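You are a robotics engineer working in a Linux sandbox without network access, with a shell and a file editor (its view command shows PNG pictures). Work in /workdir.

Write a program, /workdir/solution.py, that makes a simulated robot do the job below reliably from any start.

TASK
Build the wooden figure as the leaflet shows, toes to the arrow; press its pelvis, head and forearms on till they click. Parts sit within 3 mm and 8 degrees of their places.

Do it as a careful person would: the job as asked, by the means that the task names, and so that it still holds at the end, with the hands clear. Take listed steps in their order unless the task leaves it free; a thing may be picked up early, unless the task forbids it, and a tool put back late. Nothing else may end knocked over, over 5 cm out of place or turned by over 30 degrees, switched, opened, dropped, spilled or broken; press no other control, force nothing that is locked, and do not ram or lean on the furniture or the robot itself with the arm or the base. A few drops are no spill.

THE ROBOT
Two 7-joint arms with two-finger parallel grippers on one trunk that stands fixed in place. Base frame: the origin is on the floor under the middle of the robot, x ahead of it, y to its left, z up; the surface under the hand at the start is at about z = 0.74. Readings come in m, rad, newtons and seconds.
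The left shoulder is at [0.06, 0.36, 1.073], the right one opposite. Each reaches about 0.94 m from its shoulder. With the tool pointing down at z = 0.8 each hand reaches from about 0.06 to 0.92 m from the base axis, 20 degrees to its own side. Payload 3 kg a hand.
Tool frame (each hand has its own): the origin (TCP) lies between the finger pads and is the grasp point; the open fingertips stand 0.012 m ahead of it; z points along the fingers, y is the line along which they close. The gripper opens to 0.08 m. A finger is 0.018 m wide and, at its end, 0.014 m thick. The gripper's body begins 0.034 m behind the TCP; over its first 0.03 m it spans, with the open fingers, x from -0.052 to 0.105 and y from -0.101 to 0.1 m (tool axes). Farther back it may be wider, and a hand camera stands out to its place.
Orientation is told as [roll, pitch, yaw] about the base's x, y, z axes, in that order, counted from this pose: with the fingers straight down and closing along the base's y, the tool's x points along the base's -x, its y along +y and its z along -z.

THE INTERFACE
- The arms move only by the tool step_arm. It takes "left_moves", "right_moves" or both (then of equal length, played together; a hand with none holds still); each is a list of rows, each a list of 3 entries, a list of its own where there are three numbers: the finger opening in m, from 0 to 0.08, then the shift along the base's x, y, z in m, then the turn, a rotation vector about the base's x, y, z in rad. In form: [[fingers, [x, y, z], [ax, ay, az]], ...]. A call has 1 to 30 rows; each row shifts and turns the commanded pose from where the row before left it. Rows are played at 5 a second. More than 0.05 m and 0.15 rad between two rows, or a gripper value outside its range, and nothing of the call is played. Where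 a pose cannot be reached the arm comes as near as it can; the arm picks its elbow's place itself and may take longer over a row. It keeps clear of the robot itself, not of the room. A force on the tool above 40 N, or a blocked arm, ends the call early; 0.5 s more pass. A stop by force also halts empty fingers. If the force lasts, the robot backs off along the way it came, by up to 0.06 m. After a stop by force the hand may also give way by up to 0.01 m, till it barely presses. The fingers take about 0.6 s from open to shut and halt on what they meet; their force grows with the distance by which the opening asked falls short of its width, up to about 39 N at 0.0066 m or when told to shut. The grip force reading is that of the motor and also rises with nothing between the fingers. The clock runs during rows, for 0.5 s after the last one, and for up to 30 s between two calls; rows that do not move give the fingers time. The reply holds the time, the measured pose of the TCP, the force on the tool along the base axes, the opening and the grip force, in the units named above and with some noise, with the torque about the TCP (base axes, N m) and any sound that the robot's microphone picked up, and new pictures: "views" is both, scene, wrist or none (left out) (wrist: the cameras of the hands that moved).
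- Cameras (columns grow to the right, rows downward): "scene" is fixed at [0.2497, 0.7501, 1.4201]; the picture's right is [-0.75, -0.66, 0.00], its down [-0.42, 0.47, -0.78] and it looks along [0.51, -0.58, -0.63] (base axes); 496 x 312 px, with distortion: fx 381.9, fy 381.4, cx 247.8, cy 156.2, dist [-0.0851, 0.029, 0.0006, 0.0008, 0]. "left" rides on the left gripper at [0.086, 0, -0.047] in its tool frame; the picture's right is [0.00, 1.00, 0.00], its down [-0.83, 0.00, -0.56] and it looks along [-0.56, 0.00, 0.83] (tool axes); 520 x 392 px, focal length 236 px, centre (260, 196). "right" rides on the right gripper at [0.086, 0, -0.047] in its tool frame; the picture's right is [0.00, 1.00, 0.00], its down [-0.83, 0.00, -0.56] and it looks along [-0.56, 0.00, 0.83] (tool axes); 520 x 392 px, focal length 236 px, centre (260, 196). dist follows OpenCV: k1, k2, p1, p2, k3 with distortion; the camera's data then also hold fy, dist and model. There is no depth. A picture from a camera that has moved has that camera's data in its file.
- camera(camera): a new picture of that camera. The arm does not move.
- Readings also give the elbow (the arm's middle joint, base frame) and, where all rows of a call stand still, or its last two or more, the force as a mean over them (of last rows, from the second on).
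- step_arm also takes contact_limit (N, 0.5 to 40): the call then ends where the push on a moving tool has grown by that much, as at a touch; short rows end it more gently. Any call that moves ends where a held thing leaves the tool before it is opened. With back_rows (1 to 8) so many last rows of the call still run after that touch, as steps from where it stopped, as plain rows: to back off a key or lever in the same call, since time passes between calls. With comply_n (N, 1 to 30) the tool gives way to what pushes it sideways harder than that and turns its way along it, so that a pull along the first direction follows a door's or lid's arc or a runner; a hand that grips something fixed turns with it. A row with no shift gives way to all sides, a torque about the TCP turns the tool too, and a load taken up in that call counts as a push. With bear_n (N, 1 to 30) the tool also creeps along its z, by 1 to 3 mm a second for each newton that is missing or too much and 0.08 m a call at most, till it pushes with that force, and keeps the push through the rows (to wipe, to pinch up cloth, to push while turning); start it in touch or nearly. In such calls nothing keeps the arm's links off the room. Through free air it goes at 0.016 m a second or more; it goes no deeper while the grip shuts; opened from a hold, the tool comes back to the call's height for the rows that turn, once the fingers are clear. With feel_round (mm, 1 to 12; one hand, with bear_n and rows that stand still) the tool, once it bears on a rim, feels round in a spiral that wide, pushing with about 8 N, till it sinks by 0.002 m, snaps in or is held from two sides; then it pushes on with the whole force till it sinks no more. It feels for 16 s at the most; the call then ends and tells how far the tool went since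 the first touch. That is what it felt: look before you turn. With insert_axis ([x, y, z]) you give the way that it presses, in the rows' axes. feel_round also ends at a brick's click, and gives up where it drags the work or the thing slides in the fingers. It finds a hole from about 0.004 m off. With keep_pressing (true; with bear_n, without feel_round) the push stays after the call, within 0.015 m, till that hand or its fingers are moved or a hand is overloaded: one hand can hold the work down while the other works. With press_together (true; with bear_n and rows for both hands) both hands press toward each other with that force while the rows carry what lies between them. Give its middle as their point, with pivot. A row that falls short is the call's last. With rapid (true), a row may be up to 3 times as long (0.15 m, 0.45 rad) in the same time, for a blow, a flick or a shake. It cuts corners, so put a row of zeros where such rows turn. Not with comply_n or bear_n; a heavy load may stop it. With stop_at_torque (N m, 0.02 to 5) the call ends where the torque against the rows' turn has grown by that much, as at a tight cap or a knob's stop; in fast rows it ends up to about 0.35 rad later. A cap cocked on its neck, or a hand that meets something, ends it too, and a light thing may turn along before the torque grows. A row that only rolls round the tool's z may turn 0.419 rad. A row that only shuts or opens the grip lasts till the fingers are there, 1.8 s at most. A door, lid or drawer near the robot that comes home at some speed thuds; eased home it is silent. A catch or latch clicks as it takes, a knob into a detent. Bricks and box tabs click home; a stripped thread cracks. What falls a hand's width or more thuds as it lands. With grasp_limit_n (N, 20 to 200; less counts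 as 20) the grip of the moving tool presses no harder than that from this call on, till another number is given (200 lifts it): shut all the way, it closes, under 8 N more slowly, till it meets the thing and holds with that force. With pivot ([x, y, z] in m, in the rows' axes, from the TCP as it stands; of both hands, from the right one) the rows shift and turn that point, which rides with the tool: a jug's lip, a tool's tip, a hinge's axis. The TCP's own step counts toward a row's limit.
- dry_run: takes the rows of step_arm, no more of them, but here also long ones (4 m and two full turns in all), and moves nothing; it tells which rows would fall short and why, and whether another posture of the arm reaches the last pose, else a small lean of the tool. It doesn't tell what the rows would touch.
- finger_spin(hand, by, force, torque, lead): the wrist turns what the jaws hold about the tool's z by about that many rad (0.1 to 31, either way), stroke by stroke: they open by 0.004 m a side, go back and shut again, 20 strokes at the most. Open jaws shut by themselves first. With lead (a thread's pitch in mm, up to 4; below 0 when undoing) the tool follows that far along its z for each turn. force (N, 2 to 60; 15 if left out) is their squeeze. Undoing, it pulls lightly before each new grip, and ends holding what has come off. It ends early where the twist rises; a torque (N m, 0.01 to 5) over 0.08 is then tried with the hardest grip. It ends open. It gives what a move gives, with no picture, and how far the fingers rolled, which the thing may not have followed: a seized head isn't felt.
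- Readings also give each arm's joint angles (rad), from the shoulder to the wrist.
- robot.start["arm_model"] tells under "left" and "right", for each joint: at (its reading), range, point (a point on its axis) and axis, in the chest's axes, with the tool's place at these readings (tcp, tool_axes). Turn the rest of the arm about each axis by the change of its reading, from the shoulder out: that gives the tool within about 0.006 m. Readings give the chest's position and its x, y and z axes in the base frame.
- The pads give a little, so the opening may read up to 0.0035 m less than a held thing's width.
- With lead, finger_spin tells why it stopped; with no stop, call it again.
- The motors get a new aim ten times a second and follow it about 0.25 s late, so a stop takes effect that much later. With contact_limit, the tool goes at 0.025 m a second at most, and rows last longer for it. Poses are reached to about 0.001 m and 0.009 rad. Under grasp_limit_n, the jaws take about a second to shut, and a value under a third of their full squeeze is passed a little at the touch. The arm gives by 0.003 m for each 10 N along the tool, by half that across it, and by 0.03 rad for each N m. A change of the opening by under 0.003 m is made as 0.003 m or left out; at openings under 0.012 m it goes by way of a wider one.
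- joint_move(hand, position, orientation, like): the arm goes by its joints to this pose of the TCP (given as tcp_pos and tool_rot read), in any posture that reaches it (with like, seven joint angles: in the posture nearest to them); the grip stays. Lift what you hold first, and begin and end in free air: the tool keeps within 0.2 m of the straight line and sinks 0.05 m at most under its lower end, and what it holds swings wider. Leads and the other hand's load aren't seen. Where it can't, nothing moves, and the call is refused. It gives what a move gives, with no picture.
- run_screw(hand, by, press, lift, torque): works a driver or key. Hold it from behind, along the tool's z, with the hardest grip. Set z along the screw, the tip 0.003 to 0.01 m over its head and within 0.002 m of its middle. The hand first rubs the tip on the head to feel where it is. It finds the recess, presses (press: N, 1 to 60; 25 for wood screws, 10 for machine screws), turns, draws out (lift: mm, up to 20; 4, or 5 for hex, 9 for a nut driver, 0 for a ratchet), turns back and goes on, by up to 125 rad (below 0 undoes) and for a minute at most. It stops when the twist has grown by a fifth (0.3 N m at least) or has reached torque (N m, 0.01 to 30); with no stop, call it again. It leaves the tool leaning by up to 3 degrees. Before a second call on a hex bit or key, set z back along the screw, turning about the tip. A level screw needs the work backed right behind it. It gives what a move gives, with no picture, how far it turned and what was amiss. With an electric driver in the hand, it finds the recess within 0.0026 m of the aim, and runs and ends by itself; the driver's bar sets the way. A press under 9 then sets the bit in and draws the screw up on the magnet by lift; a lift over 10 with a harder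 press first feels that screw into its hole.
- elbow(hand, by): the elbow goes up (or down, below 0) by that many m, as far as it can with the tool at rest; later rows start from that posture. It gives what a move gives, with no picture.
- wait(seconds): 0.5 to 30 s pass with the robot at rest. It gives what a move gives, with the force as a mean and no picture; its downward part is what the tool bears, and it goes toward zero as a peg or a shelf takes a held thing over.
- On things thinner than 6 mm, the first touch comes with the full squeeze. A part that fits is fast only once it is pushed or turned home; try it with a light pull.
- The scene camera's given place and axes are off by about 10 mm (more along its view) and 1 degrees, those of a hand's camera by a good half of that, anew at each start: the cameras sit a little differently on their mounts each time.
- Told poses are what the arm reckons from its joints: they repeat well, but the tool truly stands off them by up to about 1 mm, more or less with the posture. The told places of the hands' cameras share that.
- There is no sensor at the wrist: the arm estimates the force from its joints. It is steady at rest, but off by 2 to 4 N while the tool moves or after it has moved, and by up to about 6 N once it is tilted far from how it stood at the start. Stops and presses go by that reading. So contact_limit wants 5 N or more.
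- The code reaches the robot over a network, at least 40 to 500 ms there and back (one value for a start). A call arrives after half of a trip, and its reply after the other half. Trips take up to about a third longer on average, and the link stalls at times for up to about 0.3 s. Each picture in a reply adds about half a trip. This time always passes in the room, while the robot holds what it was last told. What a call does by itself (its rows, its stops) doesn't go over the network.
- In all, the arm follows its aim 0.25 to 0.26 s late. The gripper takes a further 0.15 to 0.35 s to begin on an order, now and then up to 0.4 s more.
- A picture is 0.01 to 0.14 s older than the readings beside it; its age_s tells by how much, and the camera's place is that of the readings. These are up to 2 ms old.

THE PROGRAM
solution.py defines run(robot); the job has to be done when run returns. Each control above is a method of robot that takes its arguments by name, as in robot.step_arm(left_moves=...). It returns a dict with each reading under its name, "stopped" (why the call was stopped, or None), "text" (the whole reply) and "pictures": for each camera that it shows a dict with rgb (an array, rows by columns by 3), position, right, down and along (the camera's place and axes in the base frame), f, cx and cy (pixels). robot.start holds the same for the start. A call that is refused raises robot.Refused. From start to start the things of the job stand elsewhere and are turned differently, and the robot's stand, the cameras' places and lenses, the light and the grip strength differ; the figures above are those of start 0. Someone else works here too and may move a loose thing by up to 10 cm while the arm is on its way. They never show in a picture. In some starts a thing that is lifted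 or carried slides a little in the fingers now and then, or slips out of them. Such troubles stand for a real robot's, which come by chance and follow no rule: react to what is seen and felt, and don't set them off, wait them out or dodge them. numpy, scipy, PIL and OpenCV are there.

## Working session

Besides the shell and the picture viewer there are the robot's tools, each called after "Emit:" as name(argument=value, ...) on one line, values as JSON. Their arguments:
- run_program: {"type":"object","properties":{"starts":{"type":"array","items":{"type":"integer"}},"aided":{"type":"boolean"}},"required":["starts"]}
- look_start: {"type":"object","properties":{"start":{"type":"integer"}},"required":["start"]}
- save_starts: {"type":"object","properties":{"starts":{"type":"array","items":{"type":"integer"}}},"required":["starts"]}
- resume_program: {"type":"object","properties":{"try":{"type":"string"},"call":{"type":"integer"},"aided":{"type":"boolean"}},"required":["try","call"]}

Start 0 reads:
time: 0.0
left_tcp_pos: [0.613, 0.2928, 0.9881]
left_tool_rot: [0.0, 0.0, 0.0]
left_contact_force: [0.0, 0.0, 0.0]
left_torque: [0.0, 0.0, 0.0]
left_grip_width: 0.0799
left_grasp_force: 0.0
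left_joint angles: [0.094, 0.122, 0.028, 2.14, -0.003, 0.88, 0.124]
left_elbow: [0.1801, 0.346, 1.376]
right_tcp_pos: [0.5417, -0.1589, 0.9972]
right_tool_rot: [0.0, 0.0, 0.0]
right_contact_force: [0.0, 0.0, 0.0]
right_torque: [0.0, 0.0, 0.0]
right_grip_width: 0.0799
right_grasp_force: 0.0
right_joint angles: [0.319, 0.014, 0.077, 2.255, -0.002, 0.873, 0.396]
right_elbow: [0.1399, -0.3269, 1.388]
chest position: [0.0001, -0.0001, 1.073]
chest axes: [[1.0, -0.0004, 0.0], [0.0004, 1.0, 0.0], [0.0, 0.0, 1.0]]
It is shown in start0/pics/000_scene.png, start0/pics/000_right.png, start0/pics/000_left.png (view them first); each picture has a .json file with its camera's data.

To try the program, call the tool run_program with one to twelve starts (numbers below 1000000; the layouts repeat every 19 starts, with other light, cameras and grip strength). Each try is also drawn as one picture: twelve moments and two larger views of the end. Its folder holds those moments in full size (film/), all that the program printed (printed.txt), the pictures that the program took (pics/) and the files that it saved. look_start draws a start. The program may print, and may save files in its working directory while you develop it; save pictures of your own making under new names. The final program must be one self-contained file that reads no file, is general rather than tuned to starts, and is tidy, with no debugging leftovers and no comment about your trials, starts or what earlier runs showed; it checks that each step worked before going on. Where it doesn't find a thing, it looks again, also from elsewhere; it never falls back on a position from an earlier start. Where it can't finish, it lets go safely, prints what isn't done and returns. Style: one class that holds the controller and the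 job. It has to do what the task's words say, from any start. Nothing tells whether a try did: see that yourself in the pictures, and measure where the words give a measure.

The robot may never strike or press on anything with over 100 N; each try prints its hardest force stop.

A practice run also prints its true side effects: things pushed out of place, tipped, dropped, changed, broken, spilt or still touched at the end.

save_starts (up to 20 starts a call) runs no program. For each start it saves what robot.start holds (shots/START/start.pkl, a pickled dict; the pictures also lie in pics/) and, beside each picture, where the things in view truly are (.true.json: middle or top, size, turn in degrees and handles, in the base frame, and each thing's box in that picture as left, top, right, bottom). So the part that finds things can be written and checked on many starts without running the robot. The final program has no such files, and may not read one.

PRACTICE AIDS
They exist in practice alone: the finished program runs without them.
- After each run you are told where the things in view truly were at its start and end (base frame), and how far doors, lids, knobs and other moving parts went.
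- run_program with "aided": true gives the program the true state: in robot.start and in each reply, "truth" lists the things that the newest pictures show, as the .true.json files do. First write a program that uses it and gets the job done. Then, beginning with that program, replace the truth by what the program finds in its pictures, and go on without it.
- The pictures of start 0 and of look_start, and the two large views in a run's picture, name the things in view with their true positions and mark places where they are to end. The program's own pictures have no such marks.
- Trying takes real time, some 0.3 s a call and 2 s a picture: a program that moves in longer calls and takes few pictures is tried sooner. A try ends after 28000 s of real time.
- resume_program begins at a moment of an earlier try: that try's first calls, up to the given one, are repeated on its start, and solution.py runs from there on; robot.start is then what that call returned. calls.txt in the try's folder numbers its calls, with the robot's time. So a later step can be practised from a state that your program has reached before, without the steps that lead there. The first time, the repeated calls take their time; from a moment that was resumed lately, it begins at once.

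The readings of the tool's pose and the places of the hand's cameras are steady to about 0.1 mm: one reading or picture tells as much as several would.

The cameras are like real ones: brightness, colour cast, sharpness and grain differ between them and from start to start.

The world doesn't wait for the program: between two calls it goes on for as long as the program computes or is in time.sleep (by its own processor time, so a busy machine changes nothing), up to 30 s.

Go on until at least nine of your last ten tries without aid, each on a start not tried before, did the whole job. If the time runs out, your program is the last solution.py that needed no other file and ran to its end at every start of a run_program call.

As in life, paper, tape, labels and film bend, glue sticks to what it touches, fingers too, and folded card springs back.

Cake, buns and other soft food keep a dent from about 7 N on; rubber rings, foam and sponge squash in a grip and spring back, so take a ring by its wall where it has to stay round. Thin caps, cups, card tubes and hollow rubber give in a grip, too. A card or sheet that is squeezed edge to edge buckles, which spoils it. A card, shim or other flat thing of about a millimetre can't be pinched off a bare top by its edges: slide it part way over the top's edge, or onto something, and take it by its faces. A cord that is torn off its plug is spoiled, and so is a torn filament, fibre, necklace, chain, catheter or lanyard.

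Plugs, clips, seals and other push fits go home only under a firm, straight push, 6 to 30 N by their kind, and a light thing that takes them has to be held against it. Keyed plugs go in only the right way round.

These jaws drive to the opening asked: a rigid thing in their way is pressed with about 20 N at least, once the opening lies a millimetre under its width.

```bash
cd /workdir; ls -laR . | head -50; cat start0/pics/*.json; nproc; python3 -c "import cv2,numpy,scipy;print(cv2.__version__,numpy.__version__,scipy.__version__)"
```

```text
.:
total 16
drwxr-xr-x  4 agent agent 4096 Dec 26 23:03 .
drwxr-xr-x 22 root  root  4096 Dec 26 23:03 ..
drwxr-xr-x  2 agent agent 4096 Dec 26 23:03 pics
drwxr-xr-x  3 agent agent 4096 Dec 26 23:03 start0

./pics:
total 8
drwxr-xr-x 2 agent agent 4096 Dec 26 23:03 .
drwxr-xr-x 4 agent agent 4096 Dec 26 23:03 ..

./start0:
total 12
drwxr-xr-x 3 agent agent 4096 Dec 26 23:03 .
drwxr-xr-x 4 agent agent 4096 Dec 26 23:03 ..
drwxr-xr-x 2 agent agent 4096 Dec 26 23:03 pics

./start0/pics:
total 936
drwxr-xr-x 2 agent agent   4096 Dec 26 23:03 .
drwxr-xr-x 3 agent agent   4096 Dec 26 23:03 ..
-rw-r--r-- 1 agent agent    196 Jan  1  1970 000_left.json
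-rw-r--r-- 1 agent agent 319047 Jan  1  1970 000_left.png
-rw-r--r-- 1 agent agent    196 Jan  1  1970 000_right.json
-rw-r--r-- 1 agent agent 327485 Jan  1  1970 000_right.png
-rw-r--r-- 1 agent agent    275 Jan  1  1970 000_scene.json
-rw-r--r-- 1 agent agent 287749 Jan  1  1970 000_scene.png
{"position": [0.5267, 0.2926, 1.0351], "right": [-0.001, 1.0, -0.0025], "down": [0.8272, 0.0023, 0.5619], "along": [0.5619, -0.0014, -0.8272], "f": 235.5, "cx": 260.0, "cy": 196.0, "age_s": 0.039}{"position": [0.4558, -0.1585, 1.0455], "right": [-0.0011, 1.0, -0.0027], "down": [0.827, 0.0023, 0.5623], "along": [0.5623, -0.0017, -0.827], "f": 235.5, "cx": 260.0, "cy": 196.0, "age_s": 0.043}{"position": [0.2497, 0.7501, 1.4201], "right": [-0.7488, -0.6628, 0.0], "down": [-0.418, 0.4722, -0.7761], "along": [0.5144, -0.5812, -0.6306], "f": 381.9, "cx": 247.8, "cy": 156.2, "fy": 381.4, "dist": [-0.0851, 0.029, 0.0006, 0.0008, 0], "model": "radial", "age_s": 0.043}2
4.12.0 2.3.5 1.16.1
```

View /workdir/start0/pics/000_scene.png

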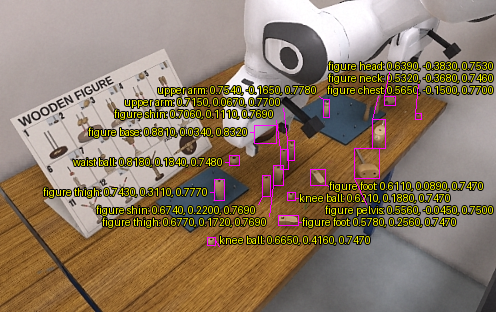

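View /workdir/start0/pics/000_right.png

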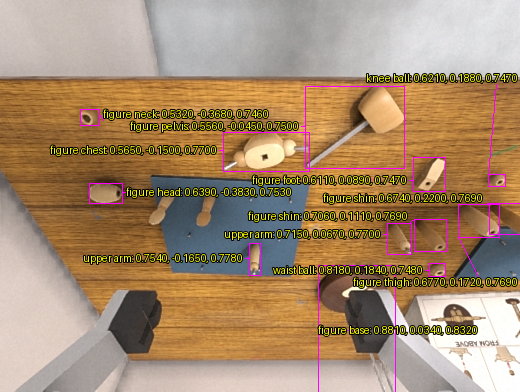

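View /workdir/start0/pics/000_left.png

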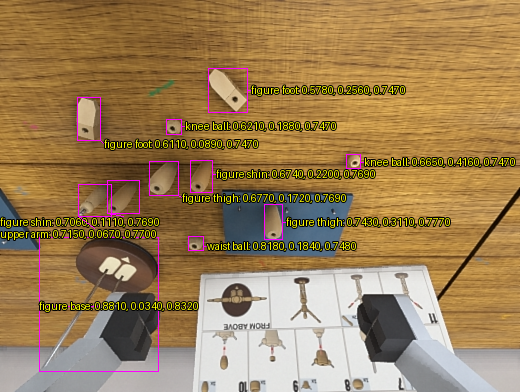

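Emit:
save_starts(starts=[0,1,2,3,4,5,6,7,8,9,10,11,12,13,14,15,16,17,18])

```text
shots/0: start.pkl, pics/000_scene.true.json, pics/000_right.true.json, pics/000_left.true.json
shots/1: start.pkl, pics/000_scene.true.json, pics/000_right.true.json, pics/000_left.true.json
shots/2: start.pkl, pics/000_scene.true.json, pics/000_right.true.json, pics/000_left.true.json
shots/3: start.pkl, pics/000_scene.true.json, pics/000_right.true.json, pics/000_left.true.json
shots/4: start.pkl, pics/000_scene.true.json, pics/000_right.true.json, pics/000_left.true.json
shots/5: start.pkl, pics/000_scene.true.json, pics/000_right.true.json, pics/000_left.true.json
shots/6: start.pkl, pics/000_scene.true.json, pics/000_right.true.json, pics/000_left.true.json
shots/7: start.pkl, pics/000_scene.true.json, pics/000_right.true.json, pics/000_left.true.json
shots/8: start.pkl, pics/000_scene.true.json, pics/000_right.true.json, pics/000_left.true.json
shots/9: start.pkl, pics/000_scene.true.json, pics/000_right.true.json, pics/000_left.true.json
shots/10: start.pkl, pics/000_scene.true.json, pics/000_right.true.json, pics/000_left.true.json
shots/11: start.pkl, pics/000_scene.true.json, pics/000_right.true.json, pics/000_left.true.json
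shots/12: start.pkl, pics/000_scene.true.json, pics/000_right.true.json, pics/000_left.true.json
shots/13: start.pkl, pics/000_scene.true.json, pics/000_right.true.json, pics/000_left.true.json
shots/14: start.pkl, pics/000_scene.true.json, pics/000_right.true.json, pics/000_left.true.json
shots/15: start.pkl, pics/000_scene.true.json, pics/000_right.true.json, pics/000_left.true.json
shots/16: start.pkl, pics/000_scene.true.json, pics/000_right.true.json, pics/000_left.true.json
shots/17: start.pkl, pics/000_scene.true.json, pics/000_right.true.json, pics/000_left.true.json
shots/18: start.pkl, pics/000_scene.true.json, pics/000_right.true.json, pics/000_left.true.json
```

```bash
cd /workdir; ls shots/0 shots/0/pics; cat shots/0/pics/000_scene.true.json; echo; python3 -c "
import pickle
d=pickle.load(open('shots/0/start.pkl','rb'))
for k,v in d.items():
    if k=='pictures':
        for c,p in v.items(): print(c,{a:(b if a!='rgb' else b.shape) for a,b in p.items()})
    else: print(k,v)
"
```

```text
shots/0:
pics
start.pkl

shots/0/pics:
000_left.json
000_left.png
000_left.true.json
000_right.json
000_right.png
000_right.true.json
000_scene.json
000_scene.png
000_scene.true.json
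{"time_s": 0.0, "things": [{"name": "figure base", "centre": [0.881, 0.034, 0.832], "size": [0.136, 0.136, 0.184], "yaw": -132.0, "tilt": 0, "foot_top_z": [0.74, 0.924], "box": [254, 125, 276, 143]}, {"name": "figure foot", "centre": [0.578, 0.256, 0.747], "size": [0.02, 0.045, 0.015], "yaw": -45.0, "tilt": 0, "foot_top_z": [0.74, 0.755], "box": [278, 215, 298, 225]}, {"name": "figure shin", "centre": [0.674, 0.22, 0.769], "size": [0.02, 0.02, 0.058], "yaw": -12.0, "tilt": 0, "foot_top_z": [0.74, 0.798], "box": [262, 175, 270, 196]}, {"name": "knee ball", "centre": [0.665, 0.416, 0.747], "size": [0.018, 0.018, 0.014], "yaw": -174.0, "tilt": 0, "foot_top_z": [0.74, 0.754], "box": [207, 237, 215, 245]}, {"name": "figure thigh", "centre": [0.743, 0.311, 0.777], "size": [0.024, 0.024, 0.058], "yaw": -125.0, "tilt": 0, "foot_top_z": [0.748, 0.806], "box": [214, 179, 224, 200]}, {"name": "figure foot", "centre": [0.611, 0.089, 0.747], "size": [0.02, 0.045, 0.015], "yaw": -109.0, "tilt": 0, "foot_top_z": [0.74, 0.755], "box": [310, 169, 325, 185]}, {"name": "figure shin", "centre": [0.706, 0.111, 0.769], "size": [0.02, 0.02, 0.058], "yaw": 148.0, "tilt": 0, "foot_top_z": [0.74, 0.798], "box": [280, 149, 288, 169]}, {"name": "knee ball", "centre": [0.621, 0.188, 0.747], "size": [0.018, 0.018, 0.014], "yaw": 153.0, "tilt": 0, "foot_top_z": [0.74, 0.754], "box": [287, 192, 295, 200]}, {"name": "figure thigh", "centre": [0.677, 0.172, 0.769], "size": [0.024, 0.024, 0.058], "yaw": 14.0, "tilt": 0, "foot_top_z": [0.74, 0.798], "box": [273, 165, 283, 185]}, {"name": "waist ball", "centre": [0.818, 0.184, 0.748], "size": [0.026, 0.026, 0.017], "yaw": -92.0, "tilt": 0, "foot_top_z": [0.74, 0.757], "box": [229, 155, 239, 165]}, {"name": "figure chest", "centre": [0.565, -0.15, 0.77], "size":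 [0.101, 0.032, 0.06], "yaw": 105.0, "tilt": 0, "foot_top_z": [0.74, 0.8], "box": [372, 119, 385, 148]}, {"name": "figure neck", "centre": [0.532, -0.368, 0.746], "size": [0.017, 0.017, 0.012], "yaw": 135.0, "tilt": 0, "foot_top_z": [0.74, 0.752], "box": [415, 113, 421, 119]}, {"name": "upper arm", "centre": [0.715, 0.067, 0.77], "size": [0.018, 0.018, 0.061], "yaw": 77.0, "tilt": 0, "foot_top_z": [0.74, 0.801], "box": [287, 140, 294, 160]}, {"name": "upper arm", "centre": [0.754, -0.165, 0.778], "size": [0.018, 0.018, 0.061], "yaw": 93.0, "tilt": 0, "foot_top_z": [0.748, 0.809], "box": [323, 99, 329, 117]}, {"name": "figure pelvis", "centre": [0.556, -0.045, 0.75], "size": [0.052, 0.029, 0.127], "yaw": 45.0, "tilt": 96, "foot_top_z": [0.728, 0.771], "box": [354, 148, 379, 178]}, {"name": "figure head", "centre": [0.639, -0.383, 0.753], "size": [0.029, 0.029, 0.041], "yaw": -5.0, "tilt": 92, "foot_top_z": [0.734, 0.773], "box": [384, 96, 395, 105]}]}
stopped None
text time: 0.0
left_tcp_pos: [0.613, 0.2928, 0.9881]
left_tool_rot: [0.0, 0.0, 0.0]
left_contact_force: [0.0, 0.0, 0.0]
left_torque: [0.0, 0.0, 0.0]
left_grip_width: 0.0799
left_grasp_force: 0.0
left_joint angles: [0.094, 0.122, 0.028, 2.14, -0.003, 0.88, 0.124]
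left_elbow: [0.1801, 0.346, 1.376]
right_tcp_pos: [0.5417, -0.1589, 0.9972]
right_tool_rot: [0.0, 0.0, 0.0]
right_contact_force: [0.0, 0.0, 0.0]
right_torque: [0.0, 0.0, 0.0]
right_grip_width: 0.0799
right_grasp_force: 0.0
right_joint angles: [0.319, 0.014, 0.077, 2.255, -0.002, 0.873, 0.396]
right_elbow: [0.1399, -0.3269, 1.388]
chest position: [0.0001, -0.0001, 1.073]
chest axes: [[1.0, -0.0004, 0.0], [0.0004, 1.0, 0.0], [0.0, 0.0, 1.0]]
time 0.0
left_tcp_pos [0.613, 0.2928, 0.9881]
left_tool_rot [0.0, 0.0, 0.0]
left_contact_force [0.0, 0.0, 0.0]
left_torque [0.0, 0.0, 0.0]
left_grip_width 0.0799
left_grasp_force 0.0
left_joint angles [0.094, 0.122, 0.028, 2.14, -0.003, 0.88, 0.124]
left_elbow [0.1801, 0.346, 1.376]
right_tcp_pos [0.5417, -0.1589, 0.9972]
right_tool_rot [0.0, 0.0, 0.0]
right_contact_force [0.0, 0.0, 0.0]
right_torque [0.0, 0.0, 0.0]
right_grip_width 0.0799
right_grasp_force 0.0
right_joint angles [0.319, 0.014, 0.077, 2.255, -0.002, 0.873, 0.396]
right_elbow [0.1399, -0.3269, 1.388]
chest position [0.0001, -0.0001, 1.073]
chest axes [[1.0, -0.0004, 0.0], [0.0004, 1.0, 0.0], [0.0, 0.0, 1.0]]
scene {'position': array([0.2497, 0.7501, 1.4201]), 'right': array([-0.7488, -0.6628,  0.    ]), 'down': array([-0.418 ,  0.4722, -0.7761]), 'along': array([ 0.5144, -0.5812, -0.6306]), 'f': 381.9, 'cx': 247.8, 'cy': 156.2, 'fy': 381.4, 'dist': array([-0.0851,  0.029 ,  0.0006,  0.0008,  0.    ]), 'model': 'radial', 'age_s': 0.043, 'rgb': (312, 496, 3)}
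right {'position': array([ 0.4558, -0.1585,  1.0455]), 'right': array([-0.0011,  1.    , -0.0027]), 'down': array([0.827 , 0.0023, 0.5623]), 'along': array([ 0.5623, -0.0017, -0.827 ]), 'f': 235.5, 'cx': 260.0, 'cy': 196.0, 'age_s': 0.043, 'rgb': (392, 520, 3)}
left {'position': array([0.5267, 0.2926, 1.0351]), 'right': array([-0.001 ,  1.    , -0.0025]), 'down': array([0.8272, 0.0023, 0.5619]), 'along': array([ 0.5619, -0.0014, -0.8272]), 'f': 235.5, 'cx': 260.0, 'cy': 196.0, 'age_s': 0.039, 'rgb': (392, 520, 3)}
arm_model {'left': {'at': [0.09372, 0.12305, 0.02723, 2.13925, -0.00401, 0.87965, 0.12339], 'range': [[-2.86234, 2.86234], [-1.72788, 1.72788], [-2.86234, 2.86234], [0.10472, 3.03687], [-2.86234, 2.86234], [-0.57596, 3.12414], [-3.64774, 2.07694]], 'point': [[0.06, 0.36, 0.0], [0.06, 0.36, 0.0], [0.0986, 0.3564, 0.3136], [0.1799, 0.3465, 0.3035], [0.5257, 0.3039, 0.1222], [0.5257, 0.3039, 0.1222], [0.613, 0.2931, 0.0152]], 'axis': [[0.0, 0.0, -1.0], [0.0935, 0.9956, 0.0], [-0.1222, 0.0115, -0.9924], [0.1204, 0.9927, -0.0033], [-0.7645, 0.0948, 0.6377], [0.123, 0.9924, -0.0002], [0.0003, 0.0002, 1.0]], 'slides': [False, False, False, False, False, False, False], 'tcp': [0.613, 0.2931, -0.0848], 'tool_axes': [[-1.0, -0.0001, 0.0003], [-0.0001, 1.0, -0.0002], [-0.0003, -0.0002, -1.0]]}, 'right': {'at': [0.31887, 0.01414, 0.07697, 2.25444, -0.00175, 0.87319, 0.39689], 'range': [[-2.86234, 2.86234], [-1.72788, 1.72788], [-2.86234, 2.86234], [0.10472, 3.03687], [-2.86234, 2.86234], [-0.57596, 3.12414], [-3.64774, 2.07694]], 'point': [[0.06, -0.36, 0.0], [0.06, -0.36, 0.0], [0.0642, -0.3586, 0.316], [0.1403, -0.3268, 0.3148], [0.4607, -0.1927, 0.1313], [0.4607, -0.1927, 0.1313], [0.5419, -0.1587, 0.0243]], 'axis': [[0.0, 0.0, 1.0], [-0.3136, 0.9496, 0.0], [0.0134, 0.0044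, 0.9999], [-0.3856, 0.9227, 0.0011], [0.7068, 0.2962, -0.6424], [-0.3866, 0.9222, -0.0002], [0.0001, -0.0002, -1.0]], 'slides': [False, False, False, False, False, False, False], 'tcp': [0.5419, -0.1587, -0.0757], 'tool_axes': [[-1.0, -0.0001, -0.0001], [-0.0001, 1.0, -0.0002], [0.0001, -0.0002, -1.0]]}}
```

```bash
cd /workdir; mkdir -p v; python3 -c "
import cv2
for c in ['scene','left','right']:
    im=cv2.imread(f'shots/0/pics/000_{c}.png'); cv2.imwrite(f'v/{c}.png',cv2.resize(im,None,fx=3,fy=3,interpolation=cv2.INTER_CUBIC))
"
```

```text
(no output)
```

View /workdir/v/scene.png

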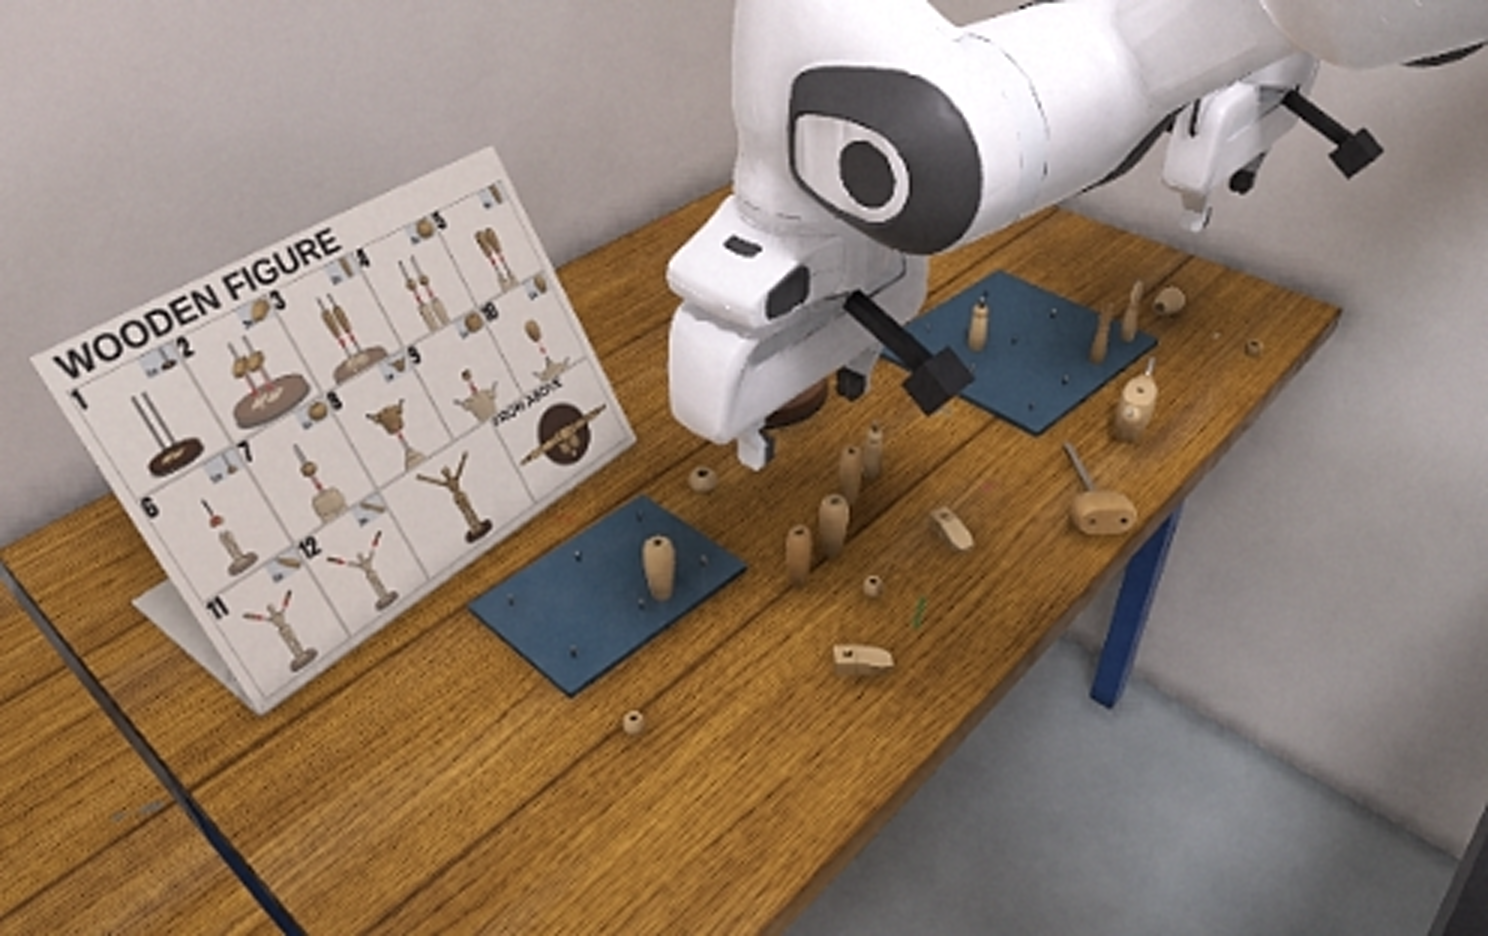

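View /workdir/v/left.png

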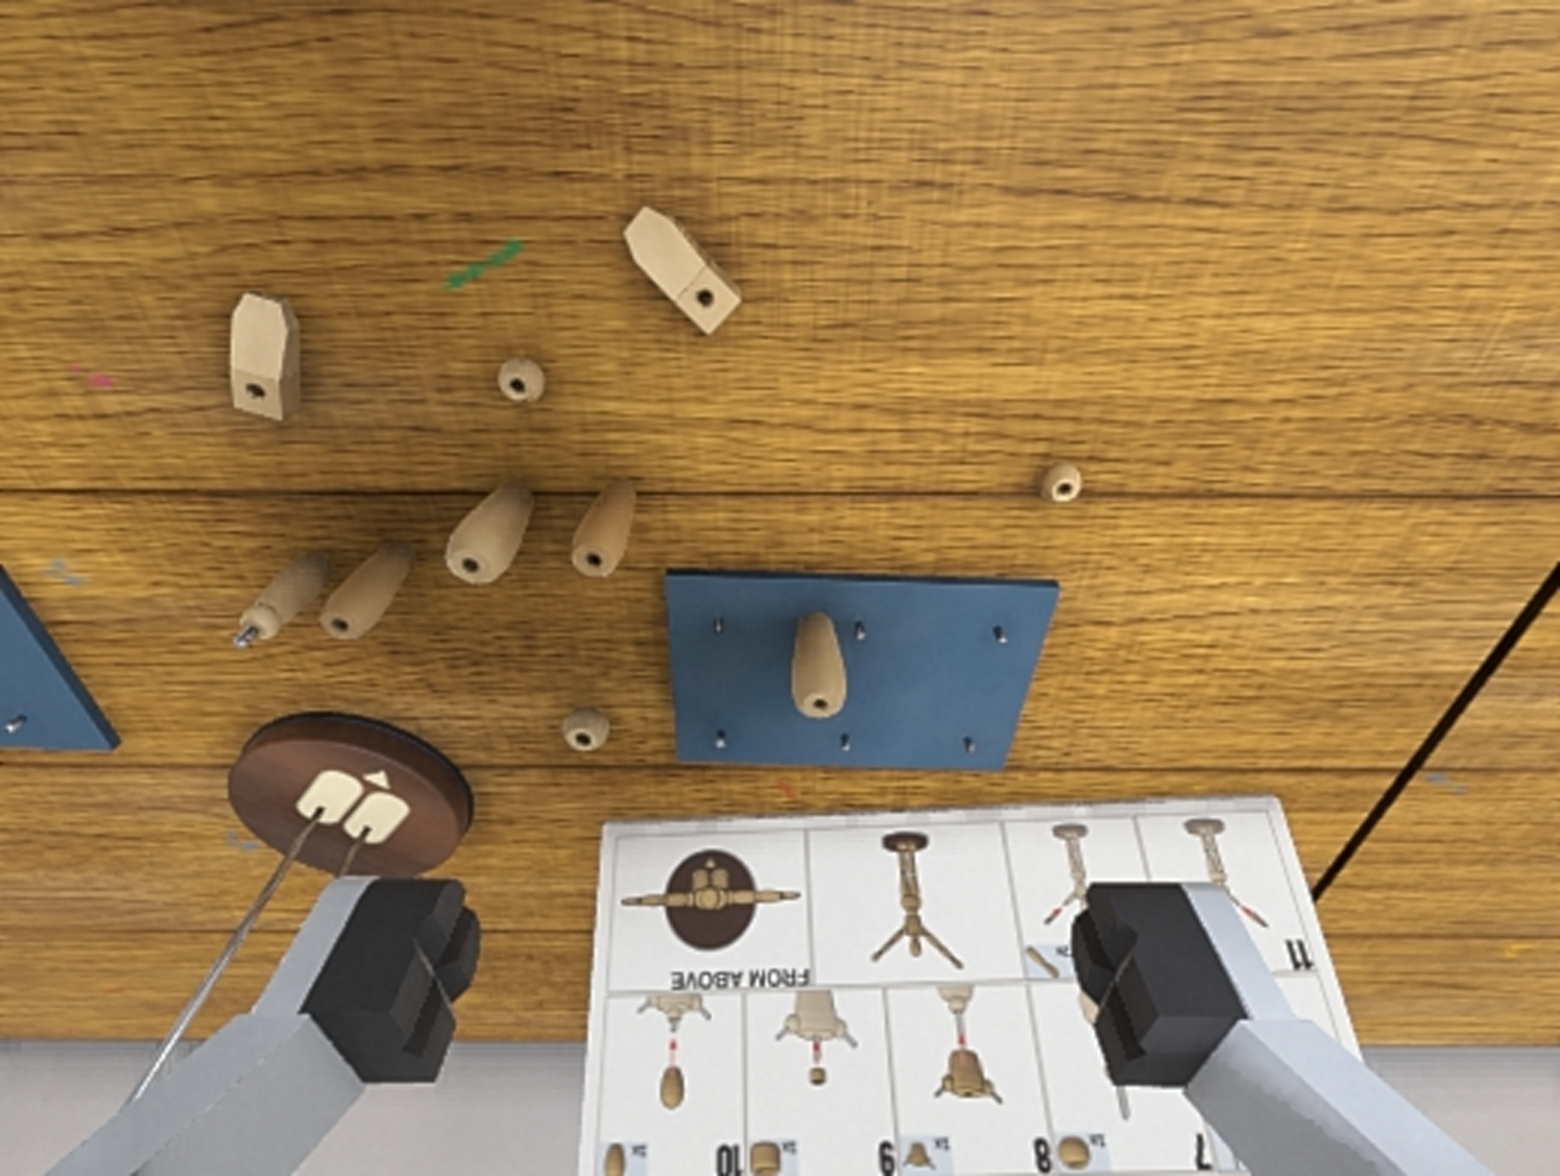

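View /workdir/v/right.png

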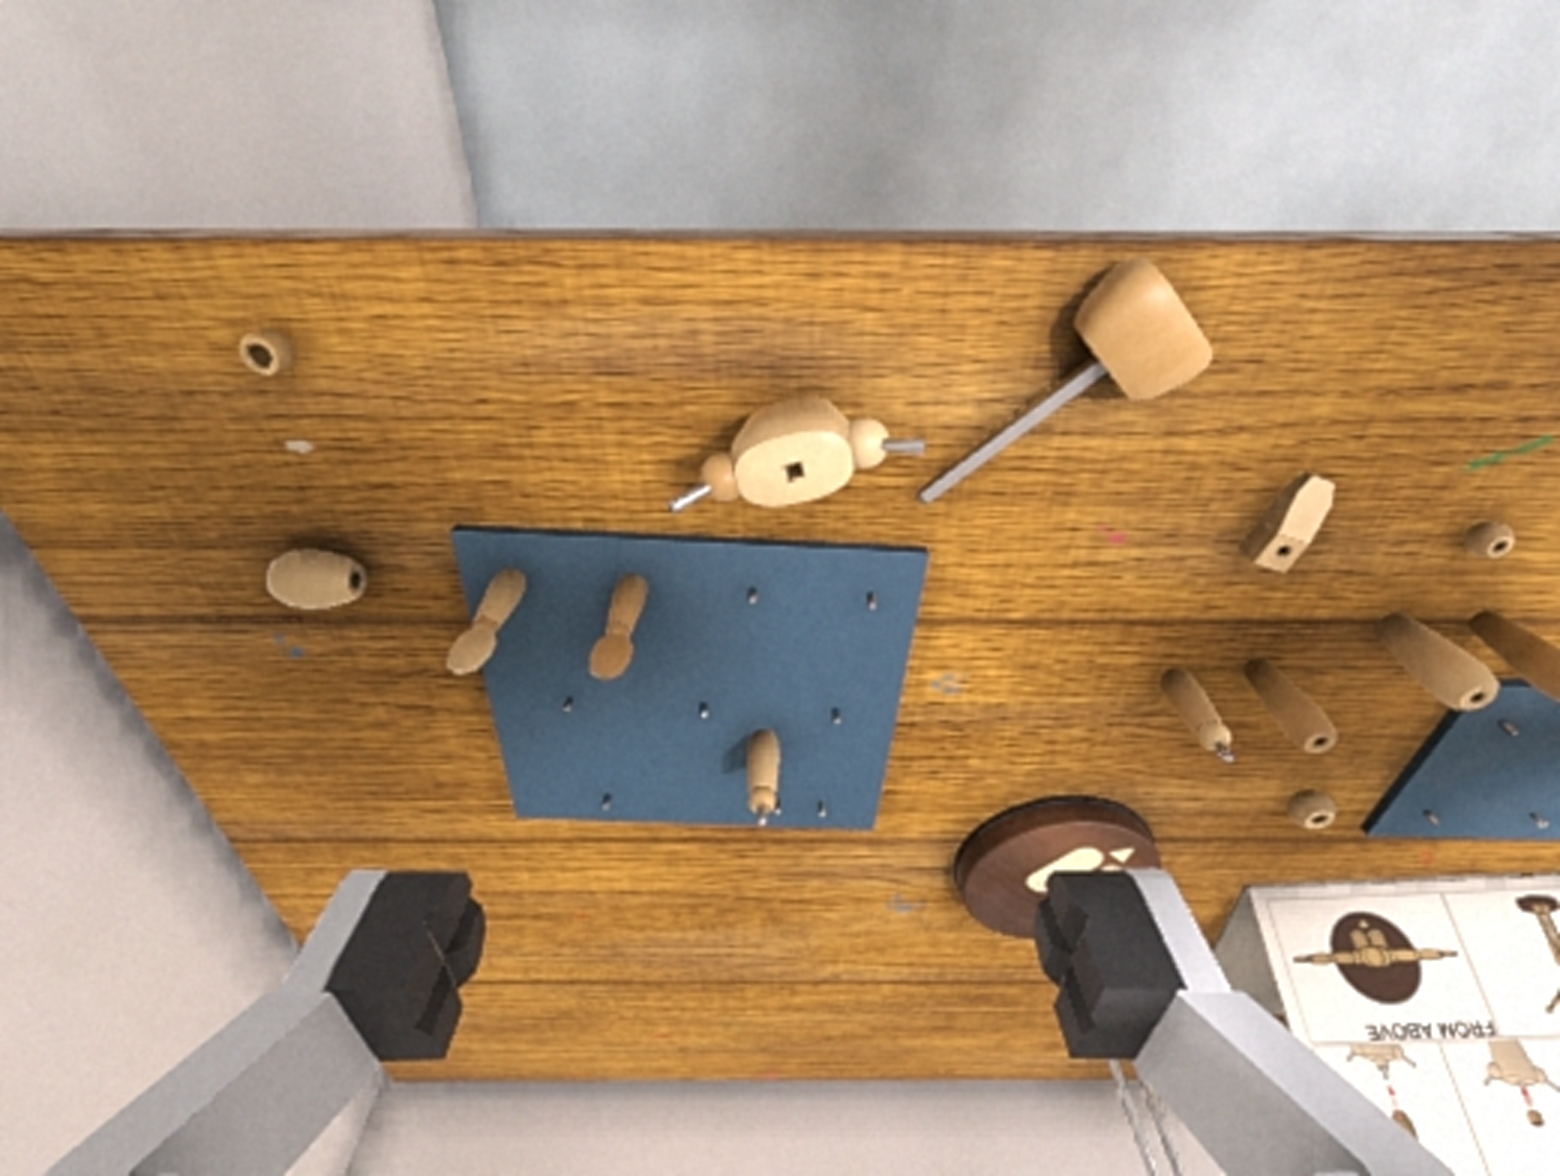

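```bash
cd /workdir; python3 -c "
import cv2, numpy as np
for k,grp in enumerate([range(1,5),range(5,9),range(9,13),range(13,17),range(17,19)]):
    rows=[]
    for s in grp:
        ims=[cv2.imread(f'shots/{s}/pics/000_{c}.png') for c in ['scene','right','left']]
        ims[0]=cv2.resize(ims[0],(623,392))
        cv2.putText(ims[0],str(s),(10,30),0,1,(0,0,255),2)
        rows.append(np.hstack(ims))
    cv2.imwrite(f'v/all{k}.png',np.vstack(rows))
"
python3 -c "
import json,glob
for s in range(19):
    T={}
    for c in ['scene','right','left']:
        for t in json.load(open(f'/workdir/shots/{s}/pics/000_{c}.true.json'))['things']:
            T[(t['name'],tuple(t['centre']))]=t
    print('---',s)
    print('; '.join(f\"{k[0].replace('figure ','')} {t['centre'][0]:.2f},{t['centre'][1]:.2f},{t['centre'][2]:.3f}\"+(f\" y{t['yaw']:.0f}\" if k[0] in('figure base',) else '')+(f\" T{t['tilt']}\" if t['tilt'] else '') for k,t in sorted(T.items())))
"
```

```text
--- 0
base 0.88,0.03,0.832 y-132; chest 0.56,-0.15,0.770; foot 0.58,0.26,0.747; foot 0.61,0.09,0.747; head 0.64,-0.38,0.753 T92; neck 0.53,-0.37,0.746; pelvis 0.56,-0.04,0.750 T96; shin 0.67,0.22,0.769; shin 0.71,0.11,0.769; thigh 0.68,0.17,0.769; thigh 0.74,0.31,0.777; knee ball 0.62,0.19,0.747; knee ball 0.67,0.42,0.747; upper arm 0.71,0.07,0.770; upper arm 0.75,-0.17,0.778; waist ball 0.82,0.18,0.748
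--- 1
base 0.71,-0.01,0.832 y35; chest 0.59,-0.25,0.770; foot 0.53,0.41,0.747; foot 0.65,0.29,0.747; head 0.56,-0.06,0.753 T92; neck 0.77,-0.38,0.754; pelvis 0.89,-0.05,0.750 T96; shin 0.58,0.42,0.769; shin 0.60,0.27,0.769; thigh 0.66,0.22,0.769; thigh 0.87,0.12,0.750 T84; knee ball 0.55,0.10,0.747; knee ball 0.75,0.30,0.755; upper arm 0.55,0.04,0.770; upper arm 0.61,-0.13,0.770; waist ball 0.58,-0.41,0.748
--- 2
base 0.72,0.04,0.832 y-73; chest 0.68,-0.21,0.770; foot 0.37,0.23,0.747; foot 0.47,0.16,0.747; head 0.54,-0.10,0.754 T88; neck 0.43,-0.07,0.746; pelvis 0.66,-0.35,0.753 T93; shin 0.43,0.29,0.769; shin 0.50,0.32,0.777; thigh 0.39,0.19,0.769; thigh 0.44,0.35,0.769; knee ball 0.56,0.06,0.747; knee ball 0.62,0.23,0.747; upper arm 0.34,0.09,0.770; upper arm 0.46,0.10,0.770; waist ball 0.45,-0.01,0.748
--- 3
base 0.54,0.09,0.832 y96; chest 0.75,-0.17,0.770; foot 0.39,0.02,0.747; foot 0.55,0.52,0.747; head 0.65,-0.38,0.753 T92; neck 0.67,-0.07,0.746; pelvis 0.57,-0.04,0.750 T96; shin 0.41,0.17,0.769; shin 0.60,0.30,0.777; thigh 0.39,0.10,0.769; thigh 0.45,0.26,0.769; knee ball 0.37,0.20,0.747; knee ball 0.55,0.22,0.747; upper arm 0.31,0.10,0.770; upper arm 0.39,-0.04,0.770; waist ball 0.34,-0.18,0.748
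--- 4
base 0.73,-0.07,0.832 y-157; chest 0.92,-0.38,0.770; foot 0.58,0.35,0.747; foot 0.64,0.23,0.747; head 0.85,-0.34,0.754 T84; neck 0.54,-0.38,0.746; pelvis 0.88,0.02,0.750 T96; shin 0.61,0.00,0.769; shin 0.64,0.34,0.769; thigh 0.58,0.17,0.769; thigh 0.60,0.05,0.769; knee ball 0.54,-0.04,0.747; knee ball 0.65,0.13,0.747; upper arm 0.73,-0.48,0.770; upper arm 0.89,-0.30,0.770; waist ball 0.71,0.07,0.748
--- 5
base 0.71,-0.04,0.832 y-74; chest 0.91,-0.13,0.770; foot 0.57,-0.11,0.747; foot 0.62,0.17,0.747; head 0.55,-0.22,0.753 T92; neck 0.82,-0.22,0.754; pelvis 0.78,-0.21,0.757 T97; shin 0.56,0.12,0.769; shin 0.85,-0.03,0.769; thigh 0.55,0.07,0.769; thigh 0.74,0.21,0.777; knee ball 0.53,0.34,0.747; knee ball 0.64,0.08,0.747; upper arm 0.79,-0.15,0.770; upper arm 0.86,-0.23,0.770; waist ball 0.71,-0.42,0.756
--- 6
base 0.72,0.05,0.832 y-166; chest 0.75,-0.41,0.770; foot 0.53,0.48,0.747; foot 0.62,0.38,0.747; head 0.85,-0.03,0.753 T92; neck 0.86,-0.21,0.746; pelvis 0.60,-0.44,0.750 T96; shin 0.61,0.25,0.769; shin 0.67,0.24,0.769; thigh 0.67,0.16,0.769; thigh 0.83,0.26,0.777; knee ball 0.77,0.23,0.755; knee ball 0.85,0.06,0.747; upper arm 0.55,-0.19,0.770; upper arm 0.60,-0.04,0.770; waist ball 0.69,-0.21,0.756
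--- 7
base 0.73,0.02,0.832 y-90; chest 0.55,-0.36,0.770; foot 0.60,0.10,0.747; foot 0.60,0.20,0.747; head 0.69,-0.17,0.761 T92; neck 0.87,-0.09,0.746; pelvis 0.62,-0.01,0.750 T96; shin 0.57,-0.12,0.769; shin 0.88,-0.01,0.769; thigh 0.57,0.44,0.769; thigh 0.66,0.15,0.769; knee ball 0.57,0.16,0.747; knee ball 0.84,0.13,0.747; upper arm 0.54,-0.06,0.770; upper arm 0.54,-0.23,0.770; waist ball 0.69,-0.11,0.748
--- 8
base 0.85,-0.05,0.832 y81; chest 0.73,-0.39,0.778; foot 0.55,0.20,0.747; foot 0.83,0.38,0.747; head 0.55,-0.09,0.753 T92; neck 0.52,-0.24,0.746; pelvis 0.61,-0.14,0.752 T99; shin 0.63,0.01,0.769; shin 0.79,0.17,0.777; thigh 0.55,0.31,0.769; thigh 0.63,0.09,0.769; knee ball 0.60,0.15,0.747; knee ball 0.60,0.35,0.747; upper arm 0.58,-0.37,0.770; upper arm 0.75,-0.15,0.748 T93; waist ball 0.71,-0.10,0.748
--- 9
base 0.87,0.02,0.832 y179; chest 0.89,-0.16,0.770; foot 0.71,0.19,0.747; foot 0.76,0.12,0.747; head 0.76,-0.27,0.761 T92; neck 0.61,0.03,0.746; pelvis 0.73,-0.01,0.750 T96; shin 0.75,0.34,0.777; shin 0.78,0.20,0.769; thigh 0.56,0.38,0.769; thigh 0.67,0.52,0.769; knee ball 0.57,0.33,0.747; knee ball 0.62,0.29,0.747; upper arm 0.54,-0.23,0.770; upper arm 0.64,-0.39,0.770; waist ball 0.68,0.09,0.748
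--- 10
base 0.75,-0.00,0.832 y-93; chest 0.91,-0.13,0.770; foot 0.59,-0.06,0.747; foot 0.77,0.15,0.747; head 0.73,-0.23,0.761 T92; neck 0.58,-0.21,0.746; pelvis 0.65,-0.17,0.754 T101; shin 0.56,0.35,0.769; shin 0.66,0.12,0.769; thigh 0.67,0.38,0.777; thigh 0.70,0.17,0.769; knee ball 0.80,0.48,0.747; knee ball 0.81,0.14,0.747; upper arm 0.53,-0.13,0.770; upper arm 0.60,0.15,0.770; waist ball 0.79,-0.32,0.756
--- 11
base 0.67,-0.03,0.832 y104; chest 0.93,-0.12,0.770; foot 0.52,0.24,0.747; foot 0.80,0.03,0.747; head 0.54,-0.31,0.753 T92; neck 0.80,-0.42,0.746; pelvis 0.69,-0.48,0.750 T96; shin 0.59,0.21,0.769; shin 0.67,0.44,0.769; thigh 0.61,0.38,0.769; thigh 0.64,0.17,0.769; knee ball 0.55,0.17,0.747; knee ball 0.76,0.12,0.747; upper arm 0.62,-0.16,0.778; upper arm 0.85,-0.04,0.770; waist ball 0.89,-0.34,0.748
--- 12
base 0.72,0.02,0.832 y176; chest 0.86,-0.04,0.770; foot 0.64,0.23,0.747; foot 0.77,0.44,0.747; head 0.62,-0.12,0.753 T92; neck 0.57,-0.02,0.746; pelvis 0.78,-0.46,0.750 T96; shin 0.53,0.23,0.769; shin 0.84,0.03,0.769; thigh 0.61,0.06,0.769; thigh 0.64,0.17,0.769; knee ball 0.60,0.30,0.747; knee ball 0.72,0.13,0.747; upper arm 0.75,-0.24,0.778; upper arm 0.86,-0.15,0.770; waist ball 0.67,-0.42,0.748
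--- 13
base 0.78,-0.11,0.832 y29; chest 0.38,-0.23,0.770; foot 0.37,-0.01,0.747; foot 0.58,-0.05,0.747; head 0.65,-0.52,0.754 T84; neck 0.67,-0.27,0.746; pelvis 0.55,-0.13,0.750 T96; shin 0.42,0.10,0.769; shin 0.54,-0.04,0.769; thigh 0.38,0.26,0.769; thigh 0.69,0.35,0.769; knee ball 0.48,0.14,0.747; knee ball 0.54,0.04,0.747; upper arm 0.56,-0.20,0.770; upper arm 0.70,-0.35,0.770; waist ball 0.65,0.04,0.748
--- 14
base 0.67,-0.17,0.832 y163; chest 0.64,-0.48,0.778; foot 0.53,-0.01,0.747; foot 0.61,0.31,0.747; head 0.79,-0.34,0.753 T92; neck 0.80,-0.14,0.746; pelvis 0.46,-0.42,0.752 T99; shin 0.46,0.09,0.769; shin 0.48,-0.09,0.769; thigh 0.44,0.26,0.769; thigh 0.60,0.36,0.769; knee ball 0.55,0.23,0.747; knee ball 0.69,0.17,0.755; upper arm 0.43,-0.08,0.770; upper arm 0.44,-0.29,0.770; waist ball 0.71,-0.30,0.756
--- 15
base 0.67,-0.08,0.832 y170; chest 0.83,-0.14,0.770; foot 0.55,0.28,0.747; foot 0.61,0.06,0.747; head 0.88,-0.48,0.754 T84; neck 0.59,-0.29,0.746; pelvis 0.82,-0.55,0.754 T101; shin 0.66,-0.20,0.769; shin 0.74,0.40,0.769; thigh 0.65,0.33,0.769; thigh 0.71,0.05,0.769; knee ball 0.57,0.12,0.747; knee ball 0.77,0.06,0.747; upper arm 0.61,-0.42,0.770; upper arm 0.84,-0.06,0.770; waist ball 0.85,-0.35,0.756
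--- 16
base 0.67,-0.06,0.832 y-56; chest 0.90,-0.29,0.778; foot 0.72,0.37,0.747; foot 0.80,0.10,0.747; head 0.59,-0.23,0.753 T92; neck 0.76,-0.35,0.754; pelvis 0.79,-0.40,0.763 T90; shin 0.59,0.16,0.769; shin 0.84,0.26,0.777; thigh 0.65,0.12,0.769; thigh 0.76,0.26,0.777; knee ball 0.64,0.23,0.747; knee ball 0.78,0.42,0.747; upper arm 0.65,-0.21,0.770; upper arm 0.86,-0.09,0.770; waist ball 0.81,-0.09,0.748
--- 17
base 0.56,-0.08,0.832 y-117; chest 0.68,-0.49,0.770; foot 0.77,0.10,0.747; foot 0.79,-0.00,0.747; head 0.84,-0.16,0.753 T92; neck 0.76,-0.33,0.754; pelvis 0.53,-0.25,0.753 T92; shin 0.49,0.08,0.769; shin 0.54,0.33,0.769; thigh 0.54,0.16,0.777; thigh 0.72,0.33,0.769; knee ball 0.48,0.15,0.747; knee ball 0.76,0.28,0.747; upper arm 0.70,-0.02,0.770; upper arm 0.94,-0.36,0.770; waist ball 0.72,-0.10,0.748
--- 18
base 0.57,0.09,0.832 y-3; chest 0.75,-0.26,0.778; foot 0.51,0.40,0.747; foot 0.57,0.25,0.747; head 0.71,-0.06,0.753 T92; neck 0.59,-0.12,0.746 T180; pelvis 0.72,0.10,0.750 T96; shin 0.55,0.51,0.769; shin 0.82,0.13,0.769; thigh 0.49,0.33,0.769; thigh 0.72,0.38,0.777; knee ball 0.60,0.41,0.747; knee ball 0.84,0.04,0.747; upper arm 0.61,-0.08,0.770; upper arm 0.65,-0.15,0.778; waist ball 0.57,-0.03,0.748
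```

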